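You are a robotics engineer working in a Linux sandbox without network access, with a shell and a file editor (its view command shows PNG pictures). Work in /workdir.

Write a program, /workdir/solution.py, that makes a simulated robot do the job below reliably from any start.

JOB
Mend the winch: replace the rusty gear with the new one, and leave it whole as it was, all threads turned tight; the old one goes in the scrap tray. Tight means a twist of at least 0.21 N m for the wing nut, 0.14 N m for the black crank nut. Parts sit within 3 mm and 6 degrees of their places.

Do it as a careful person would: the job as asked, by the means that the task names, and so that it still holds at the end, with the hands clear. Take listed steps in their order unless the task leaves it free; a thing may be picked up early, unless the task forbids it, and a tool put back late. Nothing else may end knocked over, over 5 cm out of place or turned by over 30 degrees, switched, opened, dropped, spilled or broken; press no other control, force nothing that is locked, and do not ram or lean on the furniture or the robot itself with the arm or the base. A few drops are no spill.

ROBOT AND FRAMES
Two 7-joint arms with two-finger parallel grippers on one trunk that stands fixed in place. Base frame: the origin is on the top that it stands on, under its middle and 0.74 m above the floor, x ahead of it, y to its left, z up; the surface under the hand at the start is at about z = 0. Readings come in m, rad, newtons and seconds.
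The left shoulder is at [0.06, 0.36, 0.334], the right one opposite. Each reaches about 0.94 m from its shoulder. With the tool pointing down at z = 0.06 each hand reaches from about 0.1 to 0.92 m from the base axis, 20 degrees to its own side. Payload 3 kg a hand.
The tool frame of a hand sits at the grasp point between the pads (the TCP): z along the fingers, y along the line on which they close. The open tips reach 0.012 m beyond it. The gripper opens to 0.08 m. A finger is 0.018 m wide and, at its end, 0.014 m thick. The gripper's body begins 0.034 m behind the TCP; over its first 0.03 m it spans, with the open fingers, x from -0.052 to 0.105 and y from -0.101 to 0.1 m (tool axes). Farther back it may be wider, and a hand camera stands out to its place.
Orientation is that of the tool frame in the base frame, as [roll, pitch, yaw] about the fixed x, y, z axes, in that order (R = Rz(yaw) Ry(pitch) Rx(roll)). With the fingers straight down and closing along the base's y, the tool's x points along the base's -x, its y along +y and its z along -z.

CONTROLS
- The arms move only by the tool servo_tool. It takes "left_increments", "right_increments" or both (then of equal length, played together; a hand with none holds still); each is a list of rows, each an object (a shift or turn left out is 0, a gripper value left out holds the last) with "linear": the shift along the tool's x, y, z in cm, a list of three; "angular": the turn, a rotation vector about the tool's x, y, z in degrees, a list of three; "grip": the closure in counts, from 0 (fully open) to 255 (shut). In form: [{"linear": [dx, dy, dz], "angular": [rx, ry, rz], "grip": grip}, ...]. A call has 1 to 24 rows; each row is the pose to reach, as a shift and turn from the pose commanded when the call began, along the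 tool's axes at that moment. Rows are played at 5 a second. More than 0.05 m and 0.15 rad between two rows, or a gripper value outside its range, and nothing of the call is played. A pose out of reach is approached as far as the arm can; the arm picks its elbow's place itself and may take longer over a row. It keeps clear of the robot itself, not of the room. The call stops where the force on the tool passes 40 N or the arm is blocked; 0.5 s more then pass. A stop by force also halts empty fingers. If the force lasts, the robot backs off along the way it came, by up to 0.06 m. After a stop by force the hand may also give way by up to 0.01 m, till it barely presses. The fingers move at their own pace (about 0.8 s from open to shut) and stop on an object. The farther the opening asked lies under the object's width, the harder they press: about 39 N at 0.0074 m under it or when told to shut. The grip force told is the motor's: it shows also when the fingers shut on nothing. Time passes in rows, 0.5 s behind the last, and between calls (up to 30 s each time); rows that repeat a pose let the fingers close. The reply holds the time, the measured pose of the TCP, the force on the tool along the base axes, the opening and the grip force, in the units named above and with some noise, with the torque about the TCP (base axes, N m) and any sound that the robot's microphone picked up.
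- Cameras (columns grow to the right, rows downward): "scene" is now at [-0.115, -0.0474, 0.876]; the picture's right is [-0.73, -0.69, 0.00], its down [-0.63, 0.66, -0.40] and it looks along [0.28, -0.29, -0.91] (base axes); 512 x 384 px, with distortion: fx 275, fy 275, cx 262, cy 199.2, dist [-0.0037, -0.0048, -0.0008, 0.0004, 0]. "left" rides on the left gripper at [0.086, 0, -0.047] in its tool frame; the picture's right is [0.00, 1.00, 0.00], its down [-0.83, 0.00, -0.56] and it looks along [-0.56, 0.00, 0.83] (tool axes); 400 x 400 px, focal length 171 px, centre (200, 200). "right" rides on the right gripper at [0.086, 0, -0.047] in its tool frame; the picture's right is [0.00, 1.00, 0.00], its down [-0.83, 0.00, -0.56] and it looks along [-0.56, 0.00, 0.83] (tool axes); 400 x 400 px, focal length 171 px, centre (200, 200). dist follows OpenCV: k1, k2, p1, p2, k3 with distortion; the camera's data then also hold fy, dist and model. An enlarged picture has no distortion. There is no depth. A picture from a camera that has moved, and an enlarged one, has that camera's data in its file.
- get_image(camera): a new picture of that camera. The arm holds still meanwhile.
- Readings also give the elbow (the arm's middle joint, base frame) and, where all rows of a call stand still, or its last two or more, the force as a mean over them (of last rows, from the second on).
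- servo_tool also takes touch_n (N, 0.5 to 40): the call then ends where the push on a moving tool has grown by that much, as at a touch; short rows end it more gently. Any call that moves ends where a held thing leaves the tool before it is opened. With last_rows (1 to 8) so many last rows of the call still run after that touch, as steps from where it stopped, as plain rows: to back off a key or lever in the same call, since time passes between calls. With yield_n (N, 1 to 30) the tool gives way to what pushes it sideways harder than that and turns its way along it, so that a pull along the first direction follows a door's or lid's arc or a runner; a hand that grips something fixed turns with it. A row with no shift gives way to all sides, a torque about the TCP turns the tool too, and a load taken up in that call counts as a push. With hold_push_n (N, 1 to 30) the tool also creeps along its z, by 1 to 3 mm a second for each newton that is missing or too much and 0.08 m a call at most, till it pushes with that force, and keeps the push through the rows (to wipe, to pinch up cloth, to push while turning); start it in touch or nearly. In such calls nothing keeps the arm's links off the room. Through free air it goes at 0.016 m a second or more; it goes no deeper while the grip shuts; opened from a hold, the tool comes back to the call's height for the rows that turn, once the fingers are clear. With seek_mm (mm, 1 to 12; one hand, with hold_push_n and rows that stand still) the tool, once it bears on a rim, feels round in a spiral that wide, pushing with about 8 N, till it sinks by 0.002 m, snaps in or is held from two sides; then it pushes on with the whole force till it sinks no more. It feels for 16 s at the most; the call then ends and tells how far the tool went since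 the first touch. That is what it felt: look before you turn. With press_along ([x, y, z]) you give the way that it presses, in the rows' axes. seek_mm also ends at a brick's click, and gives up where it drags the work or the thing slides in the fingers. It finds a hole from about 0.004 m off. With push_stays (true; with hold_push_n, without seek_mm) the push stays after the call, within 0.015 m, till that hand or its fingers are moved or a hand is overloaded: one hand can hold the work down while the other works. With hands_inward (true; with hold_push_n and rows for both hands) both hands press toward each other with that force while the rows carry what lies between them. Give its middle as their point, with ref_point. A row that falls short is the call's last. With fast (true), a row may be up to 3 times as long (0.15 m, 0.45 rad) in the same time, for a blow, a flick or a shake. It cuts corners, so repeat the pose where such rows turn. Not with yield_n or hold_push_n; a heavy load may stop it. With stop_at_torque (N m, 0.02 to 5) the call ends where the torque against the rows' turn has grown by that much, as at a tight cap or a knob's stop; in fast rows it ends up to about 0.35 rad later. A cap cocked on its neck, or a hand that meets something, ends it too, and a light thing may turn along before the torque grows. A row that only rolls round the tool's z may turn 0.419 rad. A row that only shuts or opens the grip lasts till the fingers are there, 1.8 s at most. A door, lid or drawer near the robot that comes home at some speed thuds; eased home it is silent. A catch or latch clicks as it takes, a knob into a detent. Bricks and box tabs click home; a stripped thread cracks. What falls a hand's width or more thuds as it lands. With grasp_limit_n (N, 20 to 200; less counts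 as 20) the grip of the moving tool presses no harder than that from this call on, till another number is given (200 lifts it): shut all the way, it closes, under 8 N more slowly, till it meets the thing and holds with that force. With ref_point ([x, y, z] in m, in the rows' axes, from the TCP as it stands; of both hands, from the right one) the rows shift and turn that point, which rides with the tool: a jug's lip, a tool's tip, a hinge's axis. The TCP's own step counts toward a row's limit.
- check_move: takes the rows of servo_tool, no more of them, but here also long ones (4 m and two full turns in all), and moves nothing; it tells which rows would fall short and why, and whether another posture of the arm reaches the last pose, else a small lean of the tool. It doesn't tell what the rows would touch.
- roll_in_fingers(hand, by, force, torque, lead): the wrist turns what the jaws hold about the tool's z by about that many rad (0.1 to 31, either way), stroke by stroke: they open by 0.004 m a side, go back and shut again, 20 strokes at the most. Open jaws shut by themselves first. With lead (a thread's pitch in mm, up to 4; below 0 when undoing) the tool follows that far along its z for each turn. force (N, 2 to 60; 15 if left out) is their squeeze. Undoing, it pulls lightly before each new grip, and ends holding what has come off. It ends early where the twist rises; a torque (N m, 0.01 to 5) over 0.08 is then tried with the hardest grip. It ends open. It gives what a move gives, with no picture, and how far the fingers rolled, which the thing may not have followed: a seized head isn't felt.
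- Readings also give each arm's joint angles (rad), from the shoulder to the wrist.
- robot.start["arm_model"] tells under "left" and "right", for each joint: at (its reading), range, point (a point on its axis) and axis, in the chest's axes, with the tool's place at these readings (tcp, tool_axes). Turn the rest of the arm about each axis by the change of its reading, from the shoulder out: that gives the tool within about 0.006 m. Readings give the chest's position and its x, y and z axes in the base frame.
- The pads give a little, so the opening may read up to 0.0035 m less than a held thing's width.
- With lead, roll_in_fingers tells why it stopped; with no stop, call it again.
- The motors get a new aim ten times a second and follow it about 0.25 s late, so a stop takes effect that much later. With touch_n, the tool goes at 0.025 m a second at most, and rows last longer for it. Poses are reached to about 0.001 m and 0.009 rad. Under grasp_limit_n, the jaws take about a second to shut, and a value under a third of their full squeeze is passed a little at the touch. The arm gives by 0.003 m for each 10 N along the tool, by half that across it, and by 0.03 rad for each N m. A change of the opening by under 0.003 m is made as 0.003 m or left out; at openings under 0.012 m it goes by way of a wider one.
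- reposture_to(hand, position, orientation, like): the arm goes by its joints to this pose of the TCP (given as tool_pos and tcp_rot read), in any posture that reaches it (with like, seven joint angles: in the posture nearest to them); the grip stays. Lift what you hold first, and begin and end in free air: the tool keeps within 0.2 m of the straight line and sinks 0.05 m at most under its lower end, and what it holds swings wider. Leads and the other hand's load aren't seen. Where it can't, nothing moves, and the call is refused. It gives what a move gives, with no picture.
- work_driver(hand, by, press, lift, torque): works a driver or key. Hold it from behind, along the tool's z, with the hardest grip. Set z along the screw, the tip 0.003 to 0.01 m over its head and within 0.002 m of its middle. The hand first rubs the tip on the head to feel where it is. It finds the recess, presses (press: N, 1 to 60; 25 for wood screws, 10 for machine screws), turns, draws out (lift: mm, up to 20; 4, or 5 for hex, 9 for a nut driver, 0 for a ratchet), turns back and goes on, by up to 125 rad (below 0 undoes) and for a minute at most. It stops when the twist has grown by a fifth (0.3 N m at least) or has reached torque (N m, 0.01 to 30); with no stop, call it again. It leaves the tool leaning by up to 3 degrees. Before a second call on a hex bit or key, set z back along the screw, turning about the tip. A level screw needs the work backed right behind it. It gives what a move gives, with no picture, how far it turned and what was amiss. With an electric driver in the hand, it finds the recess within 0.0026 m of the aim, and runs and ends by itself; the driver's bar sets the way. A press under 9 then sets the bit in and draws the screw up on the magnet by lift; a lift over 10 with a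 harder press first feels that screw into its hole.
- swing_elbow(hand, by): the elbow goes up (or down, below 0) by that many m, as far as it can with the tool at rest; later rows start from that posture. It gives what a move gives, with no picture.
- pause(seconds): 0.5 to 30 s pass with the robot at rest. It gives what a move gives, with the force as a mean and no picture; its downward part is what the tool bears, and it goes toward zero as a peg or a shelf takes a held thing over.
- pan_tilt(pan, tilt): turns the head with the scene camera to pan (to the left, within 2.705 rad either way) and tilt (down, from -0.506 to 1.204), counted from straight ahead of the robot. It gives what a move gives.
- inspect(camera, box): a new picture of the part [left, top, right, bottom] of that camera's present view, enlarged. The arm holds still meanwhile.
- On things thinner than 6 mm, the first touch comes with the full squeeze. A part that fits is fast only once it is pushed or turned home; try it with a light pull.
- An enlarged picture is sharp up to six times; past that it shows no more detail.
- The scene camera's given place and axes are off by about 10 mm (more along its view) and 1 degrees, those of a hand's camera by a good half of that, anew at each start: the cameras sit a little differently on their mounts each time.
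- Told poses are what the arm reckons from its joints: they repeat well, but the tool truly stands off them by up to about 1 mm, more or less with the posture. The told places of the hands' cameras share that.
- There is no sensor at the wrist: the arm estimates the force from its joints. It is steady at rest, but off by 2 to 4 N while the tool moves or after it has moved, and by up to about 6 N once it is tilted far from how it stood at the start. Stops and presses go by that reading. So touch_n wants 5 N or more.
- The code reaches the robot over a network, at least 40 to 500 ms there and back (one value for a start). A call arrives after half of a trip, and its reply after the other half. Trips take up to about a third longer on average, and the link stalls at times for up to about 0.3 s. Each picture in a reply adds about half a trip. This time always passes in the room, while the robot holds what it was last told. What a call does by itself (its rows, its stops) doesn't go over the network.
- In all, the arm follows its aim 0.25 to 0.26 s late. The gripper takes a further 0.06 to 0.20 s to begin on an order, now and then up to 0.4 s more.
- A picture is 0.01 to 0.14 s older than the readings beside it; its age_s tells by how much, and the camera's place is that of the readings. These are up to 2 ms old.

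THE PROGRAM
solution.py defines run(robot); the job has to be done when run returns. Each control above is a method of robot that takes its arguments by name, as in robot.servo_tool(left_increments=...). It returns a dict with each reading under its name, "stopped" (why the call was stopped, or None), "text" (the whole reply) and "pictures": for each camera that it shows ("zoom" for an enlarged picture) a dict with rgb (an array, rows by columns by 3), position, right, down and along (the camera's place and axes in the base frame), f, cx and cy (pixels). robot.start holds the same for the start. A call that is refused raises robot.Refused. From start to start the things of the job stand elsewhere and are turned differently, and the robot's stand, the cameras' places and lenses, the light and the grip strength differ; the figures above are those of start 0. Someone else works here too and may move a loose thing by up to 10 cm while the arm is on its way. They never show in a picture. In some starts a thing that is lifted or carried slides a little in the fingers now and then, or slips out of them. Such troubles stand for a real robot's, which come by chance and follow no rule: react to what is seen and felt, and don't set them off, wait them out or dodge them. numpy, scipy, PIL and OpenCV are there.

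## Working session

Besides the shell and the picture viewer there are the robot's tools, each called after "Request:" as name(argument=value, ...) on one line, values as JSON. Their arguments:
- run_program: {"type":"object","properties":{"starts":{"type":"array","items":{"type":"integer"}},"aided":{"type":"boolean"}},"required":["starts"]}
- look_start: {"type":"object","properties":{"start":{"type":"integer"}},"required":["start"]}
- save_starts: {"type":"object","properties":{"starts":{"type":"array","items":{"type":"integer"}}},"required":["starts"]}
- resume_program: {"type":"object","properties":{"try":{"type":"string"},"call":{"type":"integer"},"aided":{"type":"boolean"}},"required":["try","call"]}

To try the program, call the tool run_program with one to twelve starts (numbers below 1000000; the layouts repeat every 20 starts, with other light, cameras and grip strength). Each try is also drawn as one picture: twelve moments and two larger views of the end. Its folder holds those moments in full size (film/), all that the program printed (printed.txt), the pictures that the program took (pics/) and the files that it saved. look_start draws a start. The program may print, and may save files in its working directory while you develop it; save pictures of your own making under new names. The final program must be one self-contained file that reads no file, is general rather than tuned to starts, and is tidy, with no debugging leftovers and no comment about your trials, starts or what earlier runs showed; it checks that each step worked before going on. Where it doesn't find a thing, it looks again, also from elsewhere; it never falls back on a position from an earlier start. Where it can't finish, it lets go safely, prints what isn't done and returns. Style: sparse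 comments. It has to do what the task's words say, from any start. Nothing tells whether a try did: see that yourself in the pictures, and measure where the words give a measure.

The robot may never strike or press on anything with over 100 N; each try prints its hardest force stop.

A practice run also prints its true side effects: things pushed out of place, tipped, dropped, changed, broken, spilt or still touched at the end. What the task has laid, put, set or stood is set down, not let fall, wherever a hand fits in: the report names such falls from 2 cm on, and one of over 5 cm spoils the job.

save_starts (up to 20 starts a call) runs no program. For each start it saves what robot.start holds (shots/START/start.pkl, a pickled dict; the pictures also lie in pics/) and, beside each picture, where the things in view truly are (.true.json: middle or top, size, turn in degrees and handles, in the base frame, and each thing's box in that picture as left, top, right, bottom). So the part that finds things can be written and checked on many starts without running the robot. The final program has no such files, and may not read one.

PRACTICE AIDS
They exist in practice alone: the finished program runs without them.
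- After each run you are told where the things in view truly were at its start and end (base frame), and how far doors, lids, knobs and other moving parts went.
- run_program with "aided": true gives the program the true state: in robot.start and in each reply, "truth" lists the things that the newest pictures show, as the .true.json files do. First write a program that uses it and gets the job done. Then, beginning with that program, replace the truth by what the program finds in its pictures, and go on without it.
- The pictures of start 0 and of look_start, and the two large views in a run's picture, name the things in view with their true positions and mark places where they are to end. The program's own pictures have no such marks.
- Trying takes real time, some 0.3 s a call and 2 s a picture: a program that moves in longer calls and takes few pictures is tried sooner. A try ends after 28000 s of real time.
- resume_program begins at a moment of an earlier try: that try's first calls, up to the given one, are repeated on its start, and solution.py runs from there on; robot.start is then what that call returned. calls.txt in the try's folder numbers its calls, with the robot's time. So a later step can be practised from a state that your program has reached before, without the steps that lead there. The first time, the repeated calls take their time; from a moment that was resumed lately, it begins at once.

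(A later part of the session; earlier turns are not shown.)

```bash
cd /workdir && cat src/60_eyes.py
```

```text
class Eyes:
    """Keeps track of where the things are."""

    def __init__(self, robot):
        self.robot, self.bench = robot, Bench()
        self.arms = [Arm(robot, side) for side in ('right', 'left')]
        self.old, self.new = gear('rusty gear', 'rust'), gear('new gear', 'gold')
        self.plate, self.crank, self.knob = cover_plate(), crank(), black_nut()
        self.wings = [wing_nut(-STUD), wing_nut(STUD)]
        self.stack = [self.plate, *self.wings, self.crank, self.knob]
        self.winch = Winch([self.old] + self.stack)
        self.tray = Thing('scrap tray', tray_shape(), 'red', PI)
        self.origin = None  # where the winch belongs

    def where(self, thing):
        return self.winch.pose @ self.winch.fitted[thing] if thing in self.winch.fitted else thing.pose

    def loose(self, *apart):
        held = [arm.held for arm in self.arms]
        return [thing for thing in [self.winch, self.tray, self.old, self.new] + self.stack
                if thing.pose is not None and thing not in [*held, *apart]]

    def heights(self, *apart, margin=0.015):
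        return self.bench.heights([(thing.shape, thing.pose) for thing in self.loose(*apart) if not thing.lost], margin)

    def around(self, thing):
        """The shapes that may hide a thing."""
        held = [(arm.held.shape, arm.at @ arm.held.in_hand) for arm in self.arms if arm.held not in (None, thing)]
        return [(other.shape, other.pose) for other in self.loose(thing) if not other.lost] + held

    def patches(self, view, thing):
        """Where a picture shows the thing's colour, at the height of its middle."""
        z, area = thing.resting(np.eye(3))[1], thing.extent() ** 2
        return [view.on_level(uv, z) for uv in blobs(view, thing.colour, z, 0.1 * area, 3.5 * area)]

    def identify(self, views, thing, point, falls=(), floors=(0,)):
        """The pose that best explains what is seen toward a point, and how well (0 if it isn't the thing)."""
        best, step, others = (0, None), thing.extent() / 25, self.around(thing)
        for fall, floor in itertools.product([0 * Z, *falls], floors):
            T, z = thing.resting(turn(fall))
            middle = views[0].on_level(views[0].project(point), floor + z) - z * Z
            if len(floors) == 1 or (floor > 0) == self.winch.covers(middle):
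                poses = [level(middle, yaw) @ T for yaw in np.arange(0, 2 * PI if fall.any() else thing.period + 0.01, 0.1)]
                T, quality = match(views, thing.shape, poses, grid(12 * step, step), step, FALLEN if fall.any() else ON_BENCH, others)
                share = np.mean([colour_share(view, thing.colour, thing.shape, T) for view in views])
                twin = any(other.name == thing.name and norm((self.where(other) - T)[:2, 3]) < 0.015
                           for other in self.loose(thing) + list(self.winch.fitted))
                if quality > max(best[0], 0.4) and share > 0.2 and not twin:
                    best = quality, T
        return best

    def spot(self, views, thing):
        """Looks for a standing thing at each patch of its colour; tells whether it is there."""
        tried, found = [], [(0, None)]
        for point in (point for view in views for point in self.patches(view, thing)):
            near = sorted((view for view in views if view.inside(view.project(point), 10)), key=lambda view: -view.scale(point))[:3]
            if near and found[-1][0] < 0.58 and all(norm(point - other) > thing.extent() / 3 for other in tried):
                tried.append(point)
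                found.append(self.identify(near, thing, point))
        thing.pose = max(found, key=lambda entry: entry[0])[1]
        return thing.pose is not None

    def trace(self, view, thing):
        """Refines the pose of a thing on the bench."""
        standing = lean(thing.pose) < 0.1 and thing.pose[2, 3] < 0.002
        for span, reach, step in ((0.04 if thing is self.winch else 0.3, 0.008, 0.001), (0.5, 0.024, 0.002)):
            poses = turned(thing.pose, thing.turns(span, 3 * step))
            T, quality = match([view], thing.shape, poses, grid(reach, step), step, ON_BENCH if standing else FALLEN, self.around(thing))
            if quality > thing.SEEN + 5 * (reach - 0.008):
                thing.pose = level(T[:3, 3] * [1, 1, 0], heading(T)) if standing else T
                return
        thing.lost = True
        raise Setback('the %s is not where it was' % thing.name)

    def trace_fitted(self, view, part):
        """Refines the turn and height of a part on the winch; tells whether it is seen there."""
        winch, seat = self.winch, self.winch.fitted[part]
        winch.give_up(part)
        found = []
        for span, heights in ((0.1, [-0.001, 0, 0.001]), (PI, np.arange(-0.002, 0.032, 0.001) + part.seat[2, 3] - seat[2, 3])):
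            poses = turned(part.pose @ part.sag, part.turns(span))
            found.append(match([view], part.shape, poses, np.outer(heights, Z), 0.001, ON_PIN, self.around(part)))
        T, quality = found[int(found[1][1] > found[0][1] + 0.05)]
        seen = quality > part.SEEN and quality * colour_share(view, part.colour, part.shape, T) > 0.16
        if seen:
            z = T[2, 3] if abs(T[2, 3] - seat[2, 3]) > 0.003 else seat[2, 3]
            seat = level(np.r_[seat[:2, 3], z], heading(T) - heading(winch.pose))
        winch.take(part, seat)
        return seen

    def trace_held(self, arm):
        """Looks whether the held part has slid in the fingers, and notes how it sits then."""
        part = arm.held
        view = arm.look(apply(arm.at @ part.in_hand, part.shape.corners()), 0.02)
        axes, before = view.tool[:3, :3], view.tool @ part.in_hand
        quality = support([view], part.shape, fit([view], part.shape, before, IN_HAND, axes=axes, reaches=(3, 2, 1.5)))
        poses = [view.tool @ pose(R=turn(tilt * Y)) @ part.in_hand for tilt in np.linspace(-0.6, 0.6, 25)]
        T, better = match([view], part.shape, poses, grid(0.012, 0.001, axes.T[::2] * [[0.5], [1]]), 0.001, SLID, axes=axes)
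        slid = better > max(0.55, quality + 0.2)
        if slid:
            part.in_hand = inverse(view.tool) @ T
        return slid

    def sight(self, arm, thing):
        """A close look at a thing that is about to be touched, or has just been."""
        fitted = thing in self.winch.fitted
        whole = self.winch if fitted else thing
        view = arm.look(whole.corners(), 0.025)
        self.trace(view, whole)
        if fitted and not self.trace_fitted(view, thing):
            self.winch.give_up(thing)
            thing.lost = True
            raise Setback('the %s is not on the winch' % thing.name)

    def on_seat(self, arm, part):
        """Looks whether a lost part has dropped onto its pin."""
        last = part.pose
        if norm((self.winch.pose @ part.seat - last)[:2, 3]) > 0.04:
            return False
        view = arm.look(self.winch.corners(), 0.025)
        self.trace(view, self.winch)
        self.winch.take(part, level(part.seat[:3, 3], heading(last) - heading(self.winch.pose)))
        seen = self.trace_fitted(view, part)
        if not seen:
            self.winch.give_up(part)
            part.pose, part.lost = last, True
        return seen

    def guesses(self, arm, thing, reach):
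        """Close pictures of the patches of a lost thing's colour within that reach of its last place, each with the pose that fits it."""
        last = thing.pose[:3, 3] * [1, 1, 0]
        wide = arm.look(last + reach * circle(8), thing.extent())
        points = sorted((p for p in self.patches(wide, thing) + [last] if norm(p - last) < reach + thing.extent()), key=lambda p: norm(p - last))
        found = []
        for point in points[:6]:
            view = arm.look(point[None], 2 * thing.extent())
            quality, T = self.identify([view], thing, point, thing.falls, (0, 0.009, 0.058) if len(thing.falls) else (0,))
            if quality:
                found.append((view, T))
            if quality > 0.75:
                break
        return found

    def second_look(self, arm, thing, view, guess):
        """How well a guess holds from another side, and the pose that both pictures show."""
        views, others, found = [view, arm.look(apply(guess, thing.shape.corners()), 0.025)], self.around(thing), []
        depths = grid(0.02, 0.001, [unit((guess - view.camera())[:3, 3])])
        for shifts, spread, handicap in ((grid(0.003, 0.001), FALLEN if lean(guess) > 0.05 else ON_BENCH, 0), (depths, PROPPED, 0.07)):
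            T = match(views, thing.shape, turned(guess, thing.turns(0.2)), shifts, 0.001, spread, others)[0]
            each = [support([one], thing.shape, fit([one], thing.shape, T, np.full(6, 0.001), others, reaches=(3, 2)), others) for one in views]
            found.append(((min(each) + np.mean(each)) / 2 - handicap, T))
        return max(found, key=lambda entry: entry[0])

    def found_at(self, thing, T):
        if thing is self.winch:
            self.origin = T @ inverse(thing.pose) @ self.origin
        thing.pose, thing.lost = T, False
        self.bench.bare |= self.bench.footprint(thing.corners(), 0.01)
```

```bash
cd /workdir && cat src/70_hands.py
```

```text
OVER = 0.135  # empty fingers pass over the loose parts, wherever they are


def hover(T):
    return moved(T, max(0.03, OVER - T[2, 3]) * Z)


class Hands(Eyes):
    """Moves the hands and carries things."""

    def __init__(self, robot):
        super().__init__(robot)
        self.shunned = []  # places where setting something down went wrong

    def route(self, arm, start, end, field, points):
        """A way that stays low but clears everything; it ends over end if that isn't clear."""
        poses = arm.line(start, end)
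        z = poses[:, 2, 3]
        needed = np.maximum(z + self.bench.overlap(field, poses, points) + 0.018 + 0.02 * arm.bumps, min(z[0], z[-1]))
        needed[[0, -1]] = np.maximum(needed[[0, -1]], z[[0, -1]])
        steps = np.linalg.norm(np.diff(poses[:, :2, 3], axis=0), axis=1) + 0.1 * abs(np.diff(arm.wrist(poses))) + 0.002
        along = np.r_[0, np.cumsum(steps)]
        poses[:, 2, 3] = (needed - abs(along[:, None] - along)).max(1)
        return poses

    def load(self, part, in_hand, width):
        """Points of the hand and of what it holds, in the tool's axes."""
        return np.concatenate([BODY, fingertips(width)] + ([apply(in_hand, part.outline())] if part else []))

    def way(self, arm, target, width=None):
        """Raises the hand as the way to the target needs it, and gives that way."""
        if not arm.held:
            arm.rise(min(OVER, target[2, 3]))
        points = self.load(arm.held, arm.held and arm.held.in_hand, max(width or 0, arm.width))
        poses = self.route(arm, arm.goal, target, self.heights(), points)
        arm.rise(poses[0, 2, 3])
        return poses

    def untwist(self, arm):
        """Unwinds the shoulder: with the elbow swung out, the hand passes the place where the upper arm stands upright."""
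        arm.run_through(self.way(arm, arm.station(0.47, 0.95)), 0.01)
        if arm.twisted():
            arm.swing(-0.03)
            arm.move(arm.station(0.63, 0.95), 0.01)

    def go(self, arm, target, width=None, within=0.003):
        for _ in range(3):
            if arm.twisted():
                self.untwist(arm)
            arm.straighten()
            watched = arm.inward(target) < min(0.6, arm.inward(arm.goal) - 0.2)
            *stretches, last = np.array_split(self.way(arm, target, width), 4 if watched else 1)
            for stretch in stretches:
                arm.run_through(stretch, 0.03)
                arm.straighten()
                if arm.twisted():
                    break
            else:
                return arm.run_through(last, within, width=width)
        raise Setback('the %s arm keeps winding up' % arm.side)

    def make_way(self, *arms):
        """Sends the other arms to their places of rest."""
        for arm in self.arms:
            if arm not in arms and not arm.resting():
                self.go(arm, arm.home, within=0.01)
                arm.straighten()

    def travel(self, arm, target, width=None, within=0.003):
        self.make_way(arm)
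        self.go(arm, target, width, within)
        arm.straighten()

    def look_about(self, arm, stations):
        """Wide pictures from high up; a station is a distance and a bearing from the shoulder, and the hand's yaw."""
        views = []
        for radius, inward, yaw in stations:
            self.travel(arm, hand(arm.station(radius, inward)[:3, 3], arm.sign * yaw), within=0.01)
            views.append(arm.look())
        return views

    def survey(self):
        """Looks along the bench with both hands, maps it, and finds the winch, the new gear and the tray."""
        for arm in self.arms:
            arm.rise(HIGH)
            arm.straighten()
        views = []
        for arm in sorted(self.arms, key=lambda arm: -arm.inward(arm.at)):
            own = self.look_about(arm, [(0.36, 0.8, PI / 2), (0.34, -0.15, -1.0)])
            sight_fingers(own + [View(self.robot.start['pictures'][arm.side], arm.mount, self.robot.start[arm.side + '_width'])])
            self.bench.learn(*own)
            outward = max(angle for angle in (0.15, 0.5, 0.8)
                          if angle < 0.2 or self.bench.is_bare(arm.station(0.35, -angle)[:3, 3] - 0.13 * arm.sign * Y))
            arm.home = arm.station(0.35, -outward)
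            views += own + self.look_about(arm, [(0.35, -outward, 1.3)])
            self.bench.learn(views[-1])
        further = list(itertools.product([(0.33, 0.1, 1.5), (0.4, 1.0, 0.5), (0.4, 0.4, -0.5)], self.arms))
        for thing in (self.winch, self.new, self.tray):
            while not self.spot(views, thing):
                if not further:
                    raise Stuck('the %s is nowhere to be seen' % thing.name)
                station, arm = further.pop()
                views += self.look_about(arm, [station])
            self.bench.bare |= self.bench.footprint(thing.corners(), 0.02)
        self.origin = self.winch.pose
        for arm in self.arms:
            fit([view for view in views if view.mount is arm.mount], self.winch.shape, self.origin, ON_BENCH, mount=arm.mount)

    def find(self, thing):
        """Looks for a thing that has slipped or was moved, from several sides and ever farther round."""
        last, cells = thing.pose[:3, 3], self.bench.cells
        arm = min(self.arms, key=lambda arm: arm.crowding(last) + 0.1 * arm.resting())
        over = cells.reshape(-1, 3)[(self.bench.distance(last) + 10 * arm.crowding(cells)).argmin()]
        guesses, checked = [], [(0, None)]
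        for wrist, height, reach in ((0, 0.2, 0.12), (1.7, 0.2, 0.12), (-1.7, 0.2, 0.15), (0.8, 0.3, 0.35), (-0.8, 0.3, 0.35), (1.7, 0.2, 0.35)):
            with contextlib.suppress(Setback):
                self.travel(arm, arm.over(over + height * Z, wrist), within=0.01)
            if thing in [self.old, self.new] + self.stack and self.on_seat(arm, thing):
                return
            checked += [self.second_look(arm, thing, *guess) for guess in guesses]
            quality, T = max(checked, key=lambda entry: entry[0])
            if quality > thing.SEEN + 0.05 + 0.1 * (reach < 0.2):
                return self.found_at(thing, T)
            guesses = self.guesses(arm, thing, reach)
        raise Stuck('the %s is lost' % thing.name)

    def choose(self, part, places, costs, arms, freedom=0, seats=False):
        """The easiest arm, hold and place to carry a part to, or None. Seats on the winch are known to have room."""
        holder = [arm for arm in self.arms if arm.held is part]
        source = holder[0].goal @ part.in_hand if holder else self.where(part)
        fields, options = [self.heights(part, margin=margin) for margin in (0.015, 0.005, 0)], []
        for hold in [inverse(part.in_hand)] if holder else part.holds(freedom):
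            opening = part.span(hold) + GAP
            start, ends = source @ hold, places @ hold
            cramped, blocked = (not holder and part not in self.winch.fitted and max(
                0, self.bench.overlap(wide, start[None], BODY)[0], self.bench.overlap(near, start[None], fingertips(opening))[0])
                for wide, near in zip(fields, fields[1:]))
            if blocked > 0.003 or apply(start, BODY)[:, 2].min() < 0.004:
                continue
            crowded = self.bench.overlap(fields[0], ends, self.load(part, inverse(hold), opening)).clip(0) * (not seats)
            for arm in holder or arms:
                strain = (arm.strain(ends) + (0 if holder else arm.strain(start))) * (4 if part.fallen() and not freedom else 1)
                total = costs + 3 * (strain + cramped) + 10 * (blocked + crowded) + 0.2 * lean(start @ FLIP) + 2 * opening
                total += 0.02 * (abs(arm.wrist(start)) + abs(arm.wrist(ends))) + 0.05 * arm.resting()
                best = [k for k in total.argsort() if crowded[k] < 0.001][:2]
                options += [(total[k], strain[k], arm, hold, places[k]) for k in best]
        for _, strain, arm, hold, place in sorted(options, key=lambda option: option[0])[:25 + 20 * freedom]:
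            onward = self.route(arm, source @ hold, place @ hold, fields[0], self.load(part, inverse(hold), part.span(hold)))
            if self.feasible(arm, strain, [*onward[::5], place @ hold, moved(place @ hold, 0.04 * Z)], source @ hold):
                return arm, hold, place
        return None

    def feasible(self, arm, strain, onward, start):
        """Tells whether the arm gets to start and along the onward way; the robot is asked where that is in doubt."""
        apart = min(norm((T - other.home)[:2, 3]) for T in onward for other in self.arms if other is not arm)
        if strain < 0.2 and (strain > 0.005 or apart < 0.3):
            self.make_way(arm)
            way = self.route(arm, arm.goal, start if arm.held else hover(start), self.heights(), self.load(None, None, 0.05))
            return arm.reaches([*way[::5], start, *onward])
        return strain < 0.2

    def spots(self, part, arms, carriers, freedom):
        """Places on the bench within easy reach of these arms, and what it costs to use each."""
        cells = self.bench.cells[::4, ::4]

        def distance(T):
            return np.linalg.norm(cells - T[:3, 3] * [1, 1, 0], axis=-1)

        crowding = sum(arm.crowding(cells) for arm in arms)
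        apart = [(self.tray.pose, 0.21, 2), (self.winch.pose, 0.17, 2)] + [(other.pose, 0.11, 1) for other in self.loose(part)]
        apart += [(arm.home, 0.25, 8) for arm in self.arms if {*arms, *carriers} - {arm}] + [(T, 0.08, 8) for T in self.shunned]
        cost = sum(weight * (gap - distance(T)).clip(0) for T, gap, weight in apart)
        cost += 0.4 * distance(self.where(part)) + 10 * crowding + 2 * (0.13 - self.bench.elbow_room()[::4, ::4]).clip(0)
        free = (self.heights(part, margin=0.04)[::4, ::4] < 0) & (crowding < 0.01)
        best = cost[free].argsort()[:250]
        options = [(level(p, k * PI / 6) @ stance, value + lean(stance))
                   for stance in part.stances(freedom) for p, value in zip(cells[free][best], cost[free][best]) for k in range(12)]
        if not options:
            raise Stuck('there is no room on the bench for the %s' % part.name)
        places, costs = (np.array(column) for column in zip(*options))
        if freedom and part.holds():  # there it has to be open to a proper hold
            field, points = self.heights(part), self.load(None, None, 0.05)
            costs += np.min([3 * arm.strain(places @ hold) + 10 * self.bench.overlap(field, places @ hold, points).clip(0)
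                             for hold in part.holds() for arm in arms], 0)
        return places, costs

    def nearest_hold(self, part, hold, wanted):
        """The same hold on a part that was seen anew, turned by the part's symmetry toward the wanted pose."""
        off = turn_vector((inverse(self.where(part)) @ wanted @ inverse(hold))[:3, :3])[2]
        return level(0 * Z, off - (wrap(off, part.period) if part.period else 0)) @ hold

    def grasp(self, arm, part, hold):
        """Takes a part in the fingers after a look at it; gives the hold that it used."""
        wanted, width = self.where(part) @ hold, part.span(hold)
        self.travel(arm, hover(wanted), width + GAP)
        while True:
            self.sight(arm, part)
            hold = self.nearest_hold(part, hold, wanted)
            target = self.where(part) @ hold
            gap = max((arm.goal - target)[2, 3], 0.025)
            arm.move(moved(target, gap * Z))
            if gap < 0.06:
                break
            arm.move(moved(target, 0.025 * Z))
        if arm.lower(target, 8) > 0.002:
            raise Setback('the fingers came down on something beside the %s' % part.name)
        arm.jaws(0)
        if not arm.grips(width):
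            raise Setback('the fingers missed the %s' % part.name)
        off = inverse(arm.at) @ target
        part.in_hand = pose(off[:3, 3] * [1, 0, 1], turn(turn_vector(off[:3, :3]) * Y)) @ inverse(hold)
        return hold

    def lift(self, arm, part):
        """Draws a grasped part straight up until it is clear; one that sticks is put back."""
        start, seat = arm.goal, self.winch.fitted.get(part)
        if seat is not None:
            self.winch.give_up(part)
        arm.held = part
        depth = self.bench.overlap(self.heights(margin=0.01), arm.goal[None], apply(part.in_hand, part.outline()))[0]
        if not arm.pull(max(depth, 0) + 0.018, 12):
            arm.lower(start)
            self.release(arm)
            if seat is None:
                part.lost = True
            else:
                self.winch.take(part, seat)
            raise Setback('the %s is stuck' % part.name)

    def set_down(self, arm, place):
        part = arm.held
        self.shunned.append(place)
        self.travel(arm, moved(place, 0.028 * Z) @ inverse(part.in_hand))
        self.trace_held(arm)
        target = place @ inverse(part.in_hand)
        arm.move(moved(target, max((arm.goal @ part.in_hand - place)[2, 3], 0.01) * Z))
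        if (arm.goal - target)[2, 3] > 0.03:
            arm.move(moved(target, 0.02 * Z))
        if arm.lower(moved(target, -0.008 * Z)) > 0.016:
            raise Setback('the %s met something before it stood' % part.name)
        self.shunned.pop()
        self.release(arm)
        if lean(place) < 0.6:  # it settles on its foot
            part.pose = level(np.r_[part.pose[:2, 3], place[2, 3] * (lean(place) < 0.1)], heading(part.pose))
        self.sight(arm, part)

    def release(self, arm):
        arm.let_go(GAP)
        arm.rise(arm.goal[2, 3] + 0.03)

    def take_up(self, part, plan):
        """Lifts a part as planned, unless it is in the hand; gives the place, as the hold now needs it."""
        arm, hold, place = plan
        if arm.held is not part:
            place = place @ hold @ inverse(self.grasp(arm, part, hold))
            self.lift(arm, part)
        return place

    def park(self, part, arms, users):
        """Carries a part with one of the arms to a free place that the users reach."""
        for freedom in range(1 if part in self.winch.fitted else 3):
            plan = self.choose(part, *self.spots(part, users, arms, freedom), arms, freedom)
            if plan:
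                return self.set_down(plan[0], self.take_up(part, plan))
        raise Stuck('there is no way to put the %s aside' % part.name)
```

```bash
cd /workdir && cat src/80_job.py
```

```text
STROKE = PI / 2  # the wrist turns a nut this far to either side of its middle
FIRM = 0.43  # N m: tight for any of the nuts, with room for the friction of the part under it


class Job(Hands):
    def __init__(self, robot):
        super().__init__(robot)
        self.arm = None  # the arm that works on the winch

    def plan_slide(self, places, costs):
        """The easiest arm, hold and place to slide the winch to."""
        winch, overlap, foot, options = self.winch, self.bench.overlap, self.winch.outline()[::6], []
        near, wide = self.heights(winch, margin=0), self.heights(winch, margin=0.035)
        for hold, arm in itertools.product(winch.holds(), self.arms):
            start, ends = winch.pose @ hold, places @ hold
            total = costs + winch.effort(places, hold) + 3 * (arm.strain(start) + arm.strain(ends)) + 0.02 * abs(arm.wrist(start))
            for k in (total + 3 * overlap(wide, ends, BODY).clip(0)).argsort()[:60]:
                way = winch.sweep(places[k], hold)
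                if overlap(near, way, foot).max() < 0.002 and overlap(near, way @ hold, BODY).max() < 0:
                    tight = overlap(wide, way, foot).max().clip(0) + overlap(wide, way @ hold, BODY).max().clip(0)
                    options.append((total[k] + 3 * (tight + arm.strain(way @ hold).max()), arm, hold, way))
        for _, arm, hold, way in sorted(options, key=lambda option: option[0])[:80]:
            if self.feasible(arm, arm.strain(way @ hold).max(), way[2::2] @ hold, way[0] @ hold):
                return arm, hold, way[-1]
        raise Stuck('the winch cannot be moved to where it is needed')

    def slide_winch(self, places, costs):
        winch = self.winch
        arm, hold, place = self.plan_slide(places, costs)
        hold = self.grasp(arm, winch, hold)
        arm.held = winch
        arm.follow(winch.sweep(place, hold) @ hold, 0.005, 0.03)
        self.release(arm)
        self.sight(arm, winch)
        if norm((winch.pose - place)[:2, 3]) > 0.015 or abs(heading(inverse(place) @ winch.pose)) > 0.15:
            raise Setback('the winch did not follow the hand')

    def make_room(self):
        """Chooses the arm for the work; a winch that stands too near the robot is slid clear of it."""
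        now = self.winch.pose
        pins = np.array([[-STUD, 0, 0], [STUD, 0, 0], [SPINDLE, 0, 0]])
        swept = np.concatenate([pin + 0.11 * circle(16) + 0.105 * Z for pin in pins])

        def awkward(arm, places):
            crowding = arm.crowding(pins @ places[:, :3, :3].transpose(0, 2, 1) + places[:, None, :3, 3]).max(1)
            return crowding + self.bench.overlap(self.heights(self.winch, margin=0.005), places, swept).clip(0)

        def errands(arm):
            return sum(0.01 * (arm.crowding(thing.pose[:3, 3]) > 0.01) for thing in (self.new, self.tray))

        self.arm = min(self.arms, key=lambda arm: awkward(arm, now[None])[0] + errands(arm))
        if awkward(self.arm, now[None])[0] > 0.015:
            places = np.array([moved(T, shift) for T in turned(now, np.linspace(-1.2, 1.2, 13)) for shift in grid(0.25, 0.0125)])
            places = places[np.min([arm.crowding(places[:, :3, 3]) for arm in self.arms], 0) < 0.01]
            costs = np.min([20 * awkward(arm, places) + errands(arm) for arm in self.arms], 0) + np.linalg.norm((places - now)[:, :3, 3], axis=1)
            costs += 20 * self.bench.overlap(self.heights(self.winch, margin=0.025), places, self.winch.outline()[::6]).clip(0)
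            self.slide_winch(places, costs)
            self.arm = min(self.arms, key=lambda arm: awkward(arm, self.winch.pose[None])[0] + errands(arm))

    def put_back(self):
        off = inverse(self.origin) @ self.winch.pose
        if norm(off[:2, 3]) > 0.025 or abs(heading(off)) > 0.3:
            misses = grid(0.01, 0.005, (X, Y, 10 * Z))
            self.slide_winch(np.array([self.origin @ level([x, y, 0], yaw) for x, y, yaw in misses]), abs(misses) @ [3, 3, 0.3])

    def calibrate(self):
        """Fits the camera's mount and the winch to close pictures from three sides."""
        arm, winch, views, poses = self.arm, self.winch, [], []
        for wrist in (-1.7, 0, 1.7):
            self.travel(arm, arm.over(winch.pose[:3, 3] + 0.15 * Z, wrist), 0.04)
            views.append(arm.look(np.r_[winch.corners(), apply(arm.at, fingertips(arm.width))], 0.02))
            self.trace(views[-1], winch)
            poses.append(fit(views[-1:], winch.shape, winch.pose, (0.01, 0.01, 0.01, 0.03, 0.03, 0.2)))
        if max(norm((T - poses[0])[:3, 3]) for T in poses) > 0.015:
            raise Setback('the winch has moved')
        T = reconcile(views, winch.shape, poses)
        arm.mount.error[:3] += T[2, 3] * arm.mount.told[2, :3]
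        winch.pose = level(T[:3, 3] * [1, 1, 0], heading(T))
        for part in [self.crank] + self.wings:
            self.trace_fitted(views[-1], part)
        self.crank.seat = winch.fitted[self.crank]

    def on_axis(self, nut, wrist, height):
        """The tool's pose on a nut that stands that high over its seat."""
        return self.arm.over(apply(self.winch.pose @ nut.seat, nut.grip + height * Z), wrist)

    def spiral(self, nut, start, end, swing, lift=0.0):
        """Poses that turn the hand about the nut's axis and follow its thread."""
        wrists = np.linspace(start, end, 1 + min(24, max(1, math.ceil(abs(end - start) / swing))))[1:]
        return [self.on_axis(nut, wrist, nut.height(wrist - start) + lift) for wrist in wrists]

    def note(self, nut, angle, wrist):
        nut.undone += angle
        seat = inverse(self.winch.pose) @ self.on_axis(nut, wrist, nut.height()) @ inverse(hand(nut.grip, 0))
        self.winch.take(nut, seat)

    def turn_nut(self, nut, start, end, swing=0.32, **options):
        """Turns a nut with the fingers as they are; gives the wrist's angle reached, and whether the twist stopped it."""
        arm = self.arm
        lead = math.copysign(nut.play * (arm.width > nut.width + 0.005), end - start)
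        stopped = arm.play(self.spiral(nut, arm.wrist(arm.goal), end + lead, swing), **options)
        reached = np.clip(arm.wrist(arm.goal) - lead, min(start, end), max(start, end))
        self.note(nut, reached - start, reached)
        if stopped and 'torque' not in stopped and not (lead and 'left the tool' in stopped):
            raise Setback('the hand was stopped on the %s' % nut.name)
        return reached, bool(stopped)

    def regrip(self, nut, start, end):
        """Lets the nut go, turns back and takes it again for driving."""
        arm, height = self.arm, nut.height()
        if abs(arm.joints[2]) > 1:
            arm.jaws(nut.opening)
            arm.straighten()
        rows = [(wrist, 0) for wrist in np.linspace(arm.wrist(arm.goal), start, 3)[1:]]
        rows += [(wrist, nut.hop) for wrist in np.linspace(start, end, 9)]
        rows += [(end, share * nut.hop) for share in (0.6, 0.3, 0, 0)]
        poses = [self.on_axis(nut, wrist, height + above) for wrist, above in rows]
        stopped = arm.play(poses, {1: nut.opening, len(rows) - 1: nut.driving})
        if stopped or (arm.at - arm.goal)[2, 3] > 0.002 and arm.force[2] > 4 or not (nut.driving or arm.grips(nut.width)):
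            raise Setback('the fingers missed the %s' % nut.name)

    def comes_off(self):
        """Tells by a light pull whether the nut in the fingers is free."""
        arm = self.arm
        start, z = arm.goal, arm.at[2, 3]
        for height in (0.003, 0.005):
            arm.play([moved(start, (z - start[2, 3] + height) * Z)] * 2)
            if arm.at[2, 3] - z < height - 0.002:
                arm.play([start])
                return False
        return True

    def grasp_nut(self, nut, wrist):
        """Takes a nut on its thread with the wrist as near to that angle as it goes; gives the angle."""
        arm, holds = self.arm, nut.holds()
        angles = [arm.wrist(self.where(nut) @ hold) for hold in holds]
        self.grasp(arm, nut, holds[np.argmin([abs(angle - wrist) + 10 * (abs(angle) > 2.4) for angle in angles])])
        return arm.wrist(arm.at)

    def unscrew(self, nut):
        """Runs a nut up its thread, and keeps hold of it for the last turn."""
        arm = self.arm
        wrist = self.grasp_nut(nut, -STROKE)
        while nut.undone < 2 * THREAD:
            self.turn_nut(nut, wrist, STROKE)
            if nut.undone > 0.9 * THREAD and arm.grips(nut.width) and self.comes_off():
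                nut.in_hand = inverse(hand(nut.grip, 0))
                return self.lift(arm, nut)
            if nut.driving and nut.undone + PI > 0.9 * THREAD:
                arm.jaws(nut.opening + 0.005)
                wrist = self.grasp_nut(nut, -STROKE)
            else:
                wrist = -STROKE
                self.regrip(nut, STROKE, wrist)
        raise Stuck('the %s does not come off' % nut.name)

    def take_off(self, part):
        if isinstance(part, Nut) and part in self.winch.fitted:
            self.unscrew(part)
        if part in self.winch.fitted or self.arm.held:
            self.park(part, [self.arm], [self.arm])

    def in_tray(self, part):
        return part in self.loose() and (abs(apply(inverse(self.tray.pose) @ part.pose, part.shape.corners()))[:, :2] < [0.078, 0.063]).all()

    def tray_plan(self, arms, freedom):
        shifts, freedom = grid(0.03, 0.015) * [1.5, 1, 1], max(freedom, self.old.fallen())
        stance = self.old.stances(freedom)[0]
        places = np.array([self.tray.pose @ level(shift + 0.004 * Z, yaw) @ stance for shift in shifts for yaw in np.arange(12) * PI / 6])
        return self.choose(self.old, places, np.repeat(np.linalg.norm(shifts, axis=1), 12), arms, freedom)

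    def scrap(self):
        """Takes the rusty gear to the tray, by way of the bench if one hand can't do it."""
        old, tray = self.old, self.tray
        if self.in_tray(old):
            return
        plan = self.tray_plan([self.arm], 0)
        if not plan and (old in self.winch.fitted or self.arm.held):
            self.park(old, [self.arm], {self.arm, min(self.arms, key=lambda arm: arm.crowding(tray.pose[:3, 3]))})
        plan = plan or self.tray_plan(self.arms, 1)
        if not plan:
            self.park(old, self.arms, self.arms)
            raise Setback('the scrap tray is hard to reach')
        arm, place = plan[0], inverse(tray.pose) @ self.take_up(old, plan)
        self.travel(arm, moved(tray.pose @ place, 0.05 * Z) @ inverse(old.in_hand))
        self.trace(arm.look(tray.corners(), 0.025), tray)
        self.set_down(arm, tray.pose @ place)
        if not self.in_tray(old):
            raise Setback('the rusty gear is not in the tray')

    def fetch(self, part, seats):
        """Picks a part up; gives the one of these seats that suits the wrist best."""
        for _ in range(5):
            places = np.array([self.winch.pose @ seat for seat in seats])
            plan = not part.fallen() and self.choose(part, places, np.zeros(len(places)), [self.arm], seats=True)
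            if plan and plan[0] is self.arm:
                return inverse(self.winch.pose) @ self.take_up(part, plan)
            self.park(part, self.arms, [self.arm] if self.arm.crowding(self.where(part)[:3, 3]) < 0.01 else self.arms)
        raise Stuck('the %s cannot be taken in the way it has to be fitted' % part.name)

    def align(self, part, seat, height):
        """Brings the held part that high over its seat, after a look at both."""
        arm, winch = self.arm, self.winch

        def over(above):
            return winch.pose @ moved(seat, (height + above) * Z) @ inverse(part.in_hand)

        aside = 0.1 * winch.pose[:3, 1] * (part is self.plate)  # the plate would hide the winch
        self.travel(arm, min((moved(over(0.022), sign * aside) for sign in (-1, 1)), key=lambda T: arm.strain(T) + 0.1 * T[0, 3]))
        self.trace(arm.look(winch.corners(), 0.025), winch)
        self.go(arm, over(0.022))
        if self.trace_held(arm):
            arm.move(over(0.022))
        if max(arm.lower(over(0.01)), arm.lower(over(0))) > 0.003:
            self.start_over(part, 'met something over the winch')

    def start_over(self, part, reason):
        """Takes the held part back to the bench, to be gripped afresh."""
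        self.lift(self.arm, part)
        self.park(part, [self.arm], [self.arm])
        raise Setback('the %s %s' % (part.name, reason))

    def push_home(self, part, place):
        """Lowers the held part onto its place. Where it catches, it is rubbed round under a light push, then tried a little turned."""
        arm = self.arm
        sizes = np.r_[np.linspace(0.001, 0.003, 21), 0.002, 0, 0]
        shifts = sizes[:, None] * [turn(0.75 * k * Z)[0] for k in range(24)]
        homes = [place @ level(0 * Z, k * 0.0006 / part.lever) @ inverse(part.in_hand) for k in (0, 1, -1, 2, -2, 0)]
        for home, following in zip(homes, homes[1:]):
            for rubbed in (False, True):
                if arm.lower(moved(home, -0.004 * Z)) < 0.006:
                    if home is not homes[0]:
                        arm.play([homes[0]])
                    return
                if not rubbed:
                    arm.play([moved(arm.goal, shift) for shift in shifts], hold_push_n=4)
                    arm.goal = moved(arm.goal, (arm.at - arm.goal)[2, 3] * Z)
                arm.rise(arm.at[2, 3] + 0.002)
            arm.follow([moved(following, (arm.goal - following)[2, 3] * Z)])
        self.start_over(part, 'does not go home')

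    def is_home(self, part):
        return part in self.winch.fitted and (self.winch.fitted[part] - part.seat)[2, 3] < 0.003

    def put_on(self, part):
        arm, winch = self.arm, self.winch
        seat = level(part.seat[:3, 3], heading(self.crank.seat) if part in (self.crank, self.new) else 0)
        if self.is_home(part) and abs(wrap(heading(winch.fitted[part]) - heading(seat), part.period)) < 0.08:
            return
        seat = self.fetch(part, turned(seat, np.arange(0, 6, part.period)))
        self.align(part, seat, PIN_TOP + 0.002 - seat[2, 3])
        self.push_home(part, winch.pose @ seat)
        self.release(arm)
        winch.take(part, seat)
        self.sight(arm, part)
        if not self.is_home(part):
            raise Setback('the %s is not home' % part.name)

    def start_thread(self, nut):
        """Sets a nut on its thread and gives it the first half turn."""
        arm = self.arm
        nut.undone = THREAD
        self.fetch(nut, turned(nut.seat, np.arange(0, 6, nut.period or PI / 6)))
        hold = hand(nut.grip, hand_yaw(inverse(nut.in_hand)))
        self.align(nut, inverse(self.winch.pose) @ self.on_axis(nut, STROKE, 0) @ inverse(hold), nut.height() + 0.004)
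        skew = inverse(nut.in_hand @ hold)
        lift = arm.lower(self.on_axis(nut, STROKE, 0) @ skew, 5) - nut.height() - 0.001
        arm.play([T @ skew for T in self.spiral(nut, STROKE, STROKE, 1, lift) + self.spiral(nut, STROKE, -STROKE, 0.2, lift)])
        if self.comes_off():
            self.start_over(nut, 'did not catch the thread')
        arm.held = None
        self.note(nut, -2 * STROKE, -STROKE)

    def engage(self, nut):
        """Closes the fingers for driving."""
        arm = self.arm
        if abs(arm.width - max(nut.driving, nut.width)) > 0.004:
            arm.jaws(nut.driving)
        if not (nut.driving or arm.grips(nut.width)):
            raise Setback('the fingers missed the %s' % nut.name)

    def twist(self, nut):
        """How hard the fingers twist the nut: the change of the wrist's reading as they let go."""
        arm = self.arm
        arm.rest()
        loaded = arm.twist
        arm.jaws(nut.opening + 0.007)
        arm.rest()
        return loaded - arm.twist

    def screw_on(self, nut):
        """Runs a nut down its thread, and tightens it in small steps until it is firm, or tight and turning no farther."""
        arm = self.arm
        if nut in self.winch.fitted and nut.undone > THREAD - STROKE:
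            self.unscrew(nut)
        if nut in self.winch.fitted:
            wrist = self.grasp_nut(nut, STROKE)
        else:
            self.start_thread(nut)
            wrist = -STROKE
        twists, stopped, limit = [0.0], False, min(nut.undone, 0) - PI
        while twists[-1] < FIRM and sum(twist > nut.tight + 0.05 for twist in twists) < 12:
            if nut.undone < limit:
                raise Setback('the %s does not get tight' % nut.name)
            if wrist < 0.1 - STROKE:
                self.regrip(nut, wrist, wrist + PI)
                wrist += PI
            self.engage(nut)
            if nut.undone > 0.5 and twists[-1] < 0.1 and not stopped:
                wrist, stopped = self.turn_nut(nut, wrist, max(wrist - nut.undone + 0.3, -STROKE), stop_at_torque=0.45)
            else:
                step = 0.05 if stopped or max(twists[-3:]) > 0.15 else 0.12
                wrist, stopped = self.turn_nut(nut, wrist, wrist - step, 0.06)
                twists.append(self.twist(nut))
        arm.rise(arm.goal[2, 3] + 0.03)
        if nut.undone > THREAD / 3:
            self.unscrew(nut)
            self.start_over(nut, 'jammed on its thread')

    def steps(self):
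        """What is to be done, in order: the words for it, the method and its arguments."""
        steps = [('find the things', self.survey), ('make room', self.make_room), ('measure the winch', self.calibrate)]
        steps += [('take the %s off' % part.name, self.take_off, part) for part in self.stack[::-1]]
        steps += [('scrap the rusty gear', self.scrap)]
        steps += [('fit the %s' % part.name, self.screw_on if isinstance(part, Nut) else self.put_on, part) for part in [self.new] + self.stack]
        return steps + [('put the winch back', self.put_back), ('clear the hands', self.make_way)]

    def recover(self):
        """Gets the hands clear, and finds what was lost."""
        for arm in self.arms:
            arm.goal = arm.at
            if arm.held is self.winch or not arm.held and arm.at[2, 3] < OVER:
                arm.let_go(0.006)
                arm.retreat(OVER + 0.02)
            elif arm.held:
                self.lift(arm, arm.held)
        for thing in self.loose():
            if thing.lost:
                self.find(thing)

    def do(self, step, *parts):
        for attempt in range(8):
            try:
                if attempt:
                    self.recover()
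                return step(*parts)
            except (Setback, self.robot.Refused) as trouble:
                print('Trying again:', trouble)
        raise Stuck('too many setbacks')

    def give_up(self):
        """Puts down what the hands hold, and takes them away."""
        for arm in self.arms:
            if arm.held not in (None, self.winch):
                with contextlib.suppress(Setback, Stuck, self.robot.Refused):
                    self.lift(arm, arm.held)
                    self.park(arm.held, [arm], [arm])
            with contextlib.suppress(Setback, self.robot.Refused):
                if arm.held:
                    arm.lower(moved(arm.goal, -arm.goal[2, 3] * Z))
                arm.let_go(GAP)
                arm.rise(HIGH)


def run(robot):
    job = Job(robot)
    steps = job.steps()
    for k, (_, *step) in enumerate(steps):
        try:
            job.do(*step)
        except Stuck as trouble:
            job.give_up()
            print('Stopped: %s. Not done: %s.' % (trouble, ', '.join(words for words, *_ in steps[k:])))
            return
    print('The winch is mended.')
```

```bash
cd /workdir && cat dev/log.py dev/resume.py dev/build.sh dev/show.sh dev/sum.sh dev/ctx.sh; ls runs | tail -16; cat /tmp/x_stop.py; cat dev/x_drop.py; cat /tmp/tests.py
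```

```text
# ---- development tail: logging and checkpoints ----
import pickle as _pickle, os as _os, traceback as _tb, time as _time
np.set_printoptions(precision=2, suppress=True, linewidth=220)
RESUME = None


class _Log:
    f = None
    calls = 0
    truth = {}
    pic = 0


def log(*a):
    if _Log.f is None:
        _Log.f = open('log.txt', 'w')
    print(*a, file=_Log.f, flush=True)


_print = print


def print(*a, **k):
    if 'file' not in k:
        log('!!', *a)
    _print(*a, **k)


def _pp(T):
    return '[%.1f %.1f %.1f] yaw %.1f lean %.1f' % (*(T[:3, 3] * 1000), math.degrees(heading(T)), math.degrees(lean(T)))


class _Proxy:
    def __init__(self, robot):
        self._r, self.start, self.Refused = robot, robot.start, robot.Refused

    def __getattr__(self, name):
        def call(**kw):
            r = getattr(self._r, name)(**kw)
            _Log.calls += 1
            side = 'left' if 'left_increments' in kw or kw.get('hand') == 'left' or kw.get('camera') == 'left' else 'right' if name != 'pause' else _Log.side
            _Log.side = side
            opts = {k: (len(v) if k.endswith('increments') else round(v, 3) if isinstance(v, float) else v) for k, v in kw.items()}
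            if name == 'pause' and not _Log.every:
                _Log.reply = r
                return r
            s = '  #%d %s %s' % (_Log.calls, name, ' '.join('%s=%s' % (k[:5], v) for k, v in opts.items()))
            if name == 'check_move':
                s += ' ' + r['text'][:160]
            elif side + '_tool_pos' in r and name not in ('inspect', 'get_image'):
                T = pose(r[side + '_tool_pos'], Rotation.from_euler('xyz', r[side + '_tcp_rot']).as_matrix())
                q = r[side + '_joint angles']
                s += ' t%.0f %s f%s tq %.2f w %.1f q3 %.2f q7 %.2f q2 %.2f ey %.2f' % (r['clock'], _pp(T @ FLIP), np.array(r[side + '_ft_force']).round(0), r[side + '_wrist_torque'][2], r[side + '_width'] * 1000, q[2], q[6], q[1], r[side + '_elbow'][1])
                if r['stopped']:
                    s += ' STOP ' + r['stopped'].replace('the force on the tool changed by as much as was asked', 'touch').replace("the commanded pose now lies on the row's line, as far along as the tool got", 'line').replace('stopped in ', '')[:150]
                s += ''.join(' | ' + l for l in r['text'].split('\n') if not l.startswith(('left', 'right', 'chest', 'head', 'clock', 'stopped', 'truth', 'stops so far')) and l.strip())[:200]
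            log(s)
            job = _Log.job
            for arm in job.arms if job and name == 'servo_tool' else ():
                if arm.held and arm.side == side:
                    want = T @ arm.held.in_hand
                    c = arm.held.shape.corners()
                    mid = apply(want, (c.min(0) + c.max(0)) / 2)
                    ts = [t for t in r.get('truth', []) if 'centre' in t and arm.held.name.split()[0] in t['name'] and arm.held.name.split()[-1] == t['name'].split()[-1]]
                    if ts:
                        t = min(ts, key=lambda t: norm(np.array(t['centre']) - mid))
                        d = T[:3, :3].T @ (np.array(t['centre']) - mid) * 1000
                        if norm(d) > 2.5 or abs(t['tilt'] - math.degrees(lean(want))) > 2:
                            log('        SLID?', t['name'], d.round(1), 'tilt', t['tilt'], 'vs %.1f' % math.degrees(lean(want)))
            seen = {}
            for t in r.get('truth', []):
                if 'centre' in t and any(k in t['name'] for k in ('winch', 'gear', 'nut', 'tray')):
                    seen.setdefault(t['name'], []).append(t)
            for n, ts in seen.items():
                now = ' & '.join('%s y%s t%s z%s' % (t['centre'], t['yaw'], t['tilt'], t['foot_top_z'][0]) for t in ts)
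                if now != _Log.truth.get(n) and (name != 'servo_tool' or r['stopped'] or _Log.every):
                    _Log.truth[n] = now
                    log('        T', n, now)
            return r
        return call


_Log.every, _Log.side, _Log.job = False, 'right', None
_match = match


def match(views, shape, poses, *a, **k):
    t = _time.time()
    T, q = _match(views, shape, poses, *a, **k)
    log('     match n%d %s q %.2f (%.1fs)' % (len(shape.edges), _pp(T), q, _time.time() - t))
    return T, q


_support = support


def support(views, shape, T, others=()):
    q = _support(views, shape, T, others)
    if __import__('sys')._getframe(1).f_code.co_name == 'trace_held':
        log('     nominal q %.2f' % q, _pp(T))
    return q


_reconcile = reconcile


def reconcile(views, shape, poses):
    T = _reconcile(views, shape, poses)
    log('     reconciled', _pp(T), ['%.2f/%.2f' % (_support([v], shape, T), _support([v], v.fingers, v.tool)) for v in views])
    return T


def _trace(cls, name):
    inner = getattr(cls, name)

    def outer(self, *a, **k):
        log('   >', name, *[x.name if isinstance(x, Thing) else x.side if isinstance(x, Arm) else '%.4f' % x if isinstance(x, float) else '' for x in a])
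        before = name == 'trace_held' and a[0].held.in_hand
        r = inner(self, *a, **k)
        if name == 'trace_held':
            h = inverse(a[0].held.in_hand) @ FLIP
            d = a[0].held.in_hand @ inverse(before)
            log('     hold', _pp(h), 'slid %s' % r, 'change', d[:3, 3] * 1000, np.degrees(turn_vector(d[:3, :3])), 'world', _pp(a[0].at @ a[0].held.in_hand))
        if name == 'twist':
            log('     twist %.2f at %.0f' % (r, math.degrees(a[0].undone)))
        if name == 'calibrate':
            log('     mount', self.arm.mount.error * 1000, _pp(self.winch.pose))
        if name == 'second_look':
            log('     second %.2f' % r[0], _pp(r[1]))
        if name in ('choose', 'plan_slide'):
            log('     plan', r and (r[0].side, _pp(r[1] @ FLIP), _pp(r[2])))
        return r
    setattr(cls, name, outer)


for _n in 'choose plan_slide grasp lift set_down trace_held trace_fitted align slide_winch park find recover push_home calibrate twist start_thread on_seat guesses second_look start_over give_up'.split():
    if hasattr(Job, _n):
        _trace(Job, _n)
_do = Job.do


def _state(job):
    import copy
    robot = job.robot
    job.robot = job.arms[0].robot = job.arms[1].robot = None
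    mod = __import__('sys').modules
    try:
        return _dump(job)
    finally:
        job.robot = job.arms[0].robot = job.arms[1].robot = robot


class _P(_pickle.Pickler):
    def persistent_id(self, o):
        if isinstance(o, type) and globals().get(o.__name__) is o and o.__name__ in ('Job', 'Arm', 'Mount', 'Bench', 'Shape', 'Thing', 'Part', 'Nut', 'Winch'):
            return o.__name__


class _U(_pickle.Unpickler):
    def persistent_load(self, n):
        return globals()[n]


def _dump(o):
    import io, zlib
    b = io.BytesIO()
    _P(b).dump(o)
    return zlib.compress(b.getvalue())


def _logged_do(self, step, *parts):
    _Log.step += 1
    _Log.job = self
    if _Log.step <= _Log.skip:
        return
    log('== step', _Log.step, step.__name__, *[p.name for p in parts], 'after call', _Log.calls)
    open('job%02d.bin' % _Log.step, 'wb').write(_state(self))
    return _do(self, step, *parts)


Job.do = _logged_do
_Log.step = _Log.skip = 0
_run, _init = run, Job.__init__


def _resumed_init(self, robot):
    import io, zlib
    self.__dict__.update(_U(io.BytesIO(zlib.decompress(RESUME[0]))).load().__dict__)
    self.robot = self.arms[0].robot = self.arms[1].robot = robot
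    _Log.skip, _Log.calls = RESUME[1] - 1, RESUME[2]
    self.tray.shape = tray_shape()
    for a, b in zip([self.old, self.new] + self.stack, [gear('rusty gear', 'rust'), gear('new gear', 'gold'), cover_plate(), wing_nut(-STUD), wing_nut(STUD), crank(), black_nut()]):
        a.__dict__.update({k: v for k, v in b.__dict__.items() if k not in ('pose', 'lost', 'seat', 'in_hand', 'undone')})
    for arm in self.arms:
        arm.bumps = 0
    self.shunned = []
    _Log.job = self


def run(robot):
    if RESUME:
        Job.__init__ = _resumed_init
    try:
        _run(_Proxy(robot))
    except Exception:
        log(_tb.format_exc())
        print(_tb.format_exc()[-600:])
    print('steps', _Log.step)
"""resume.py run step [extras...]: builds a solution that goes on from that step; prints the call to resume at."""
import sys, re, subprocess
run, step = sys.argv[1], int(sys.argv[2])
call = int(re.search(r'== step %d .*after call (\d+)' % step, open('/workdir/runs/%s/log.txt' % run).read())[1])
open('/tmp/resume_tail.py', 'w').write('\nRESUME = (%r, %d, %d)\n' % (open('/workdir/runs/%s/job%02d.bin' % (run, step), 'rb').read(), step, call))
subprocess.run(['/workdir/dev/build.sh', 'dev/log.py', '/tmp/resume_tail.py'] + sys.argv[3:])
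print('resume', run, 'call', call)
#!/bin/bash
# build.sh [extra files...]: src layers plus extras -> solution.py
cd /workdir; cat src/*.py "$@" > solution.py; python3 -m py_compile solution.py && wc -l solution.py
#!/bin/bash
# show.sh run first-step [last-step]: condensed log
awk -v a="$2" -v b="${3:-$2}" '/^== step/{s=$3} s>=a&&s<=b' /workdir/runs/$1/log.txt | sed -e 's/servo_tool //; s/ lean / l/; s/ yaw / y/; s/  */ /g; s/ q3 [-0-9.]*//; s/ (right hand)//; s/ (left hand)//' | cut -c1-${W:-170}
#!/bin/bash
# sum.sh run-prefix: one block per run
for r in /workdir/runs/$1*; do
 echo "$(basename $r) tw: $(grep -E '^     twist|^== step' $r/log.txt | awk '/^==/{if(t)printf "%s ",t; t=""} /twist/{t=$2"@"$4} END{print t}') wig $(grep -c 'hold_=4' $r/log.txt) rep $(grep -c reposture $r/log.txt) slid $(grep -c 'slid True' $r/log.txt)/$(grep -c 'SLID?' $r/log.txt) short $(grep -c 'fall short' $r/log.txt) minq $(grep -A1 -E 'inspect' $r/log.txt | grep -oE 'q 0\.[0-9]+' | sort | head -3 | tr -d 'q' | tr '\n' ' ') $(grep -o 'hardest press.*' $r/log.txt | tail -1) $(grep -oE 'limit at [0-9]+ N' $r/log.txt | tr '\n' ' ')"
done
#!/bin/bash
# ctx.sh run pattern nth before after
n=$(grep -nE "$2" /workdir/runs/$1/log.txt | sed -n "${3:-1}p" | cut -d: -f1)
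sed -n "$((n-${4:-8})),$((n+${5:-3}))p" /workdir/runs/$1/log.txt | grep -v "${X:-^        T}" | sed -e 's/servo_tool //; s/ lean / l/; s/ yaw / y/; s/  */ /g; s/ (right hand)//; s/ (left hand)//; s/ ey [-0-9.]*//; s/ tq [-0-9.]*//; s/ q7 [-0-9.]*//; s/the force on the tool passed its//; s/(the readings are.*//' | cut -c1-${W:-190}
049_start224
049_start228
049_start229
049_start230
049_start231
049_start232
049_start233
049_start235
049_start237
049_start238
049_start239
050_start228
051_start238
052_start228
053_start238
054_start228

_steps = Job.steps
Job.steps = lambda self: _steps(self)[:RESUME[1]]


def drop(job, part, height, tilt, where):
    arm = job.arm
    plan = job.choose(part, *job.spots(part, [arm], [arm], False), [arm])
    job.take_up(part, plan)
    hold = inverse(part.in_hand)
    a = arm.over(np.array([*where, 0]) + (hold[2, 3] + height) * Z, np.clip(arm.wrist(arm.goal), -1, 1)) @ pose(R=turn(np.array(tilt, float)))
    job.travel(arm, moved(a, 0.03 * Y))
    a = moved(arm.goal, -0.03 * Y)
    part, arm.held = arm.held, None
    arm.play([moved(a, k * 0.015 * Y) for k in (2, 2, 1, 0, -1)], {1: arm.width + 0.008})
    part.pose, part.lost = arm.at @ part.in_hand, True


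def mend(job, part):
    job.recover()
    log('   now', _pp(part.pose))
    job.fetch(part, turned(part.seat, np.arange(0, 6, part.period or 1)))
    job.park(part, [job.arm], [job.arm])


def run(robot):
    Job.__init__ = _resumed_init
    job = Job(_Proxy(robot))
    for k, (name, height, tilt, where) in enumerate(TESTS):
        part = eval('job.' + name)
        log('== step', k + 1, name, 'after call', _Log.calls)
        _Log.step = k + 1
        open('job%02d.bin' % _Log.step, 'wb').write(_state(job))
        if part.lost or part.fallen():
            continue
        try:
            drop(job, part, height, tilt, where)
            for attempt in range(6):
                try:
                    mend(job, part)
                    print(k + 1, name, 'ok', _pp(part.pose))
                    break
                except (Setback, job.robot.Refused) as e:
                    print('setback', e)
        except (Stuck, Setback) as e:
            print(k + 1, name, 'FAILED', e)
            job.give_up()
            part.lost = True
        except Exception:
            print(_tb.format_exc()[-700:])
            return
TESTS = [('wings[0]', .04, (0, .7, 0), (.44, -.52)), ('new', .03, (0, .4, 0), (.44, -.52)), ('knob', .05, (0, .8, 0), (.42, .0)), ('crank', .05, (0, .7, 0), (.42, .0)),
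         ('wings[1]', .07, (0, -.5, 0), (.42, .0))]
```

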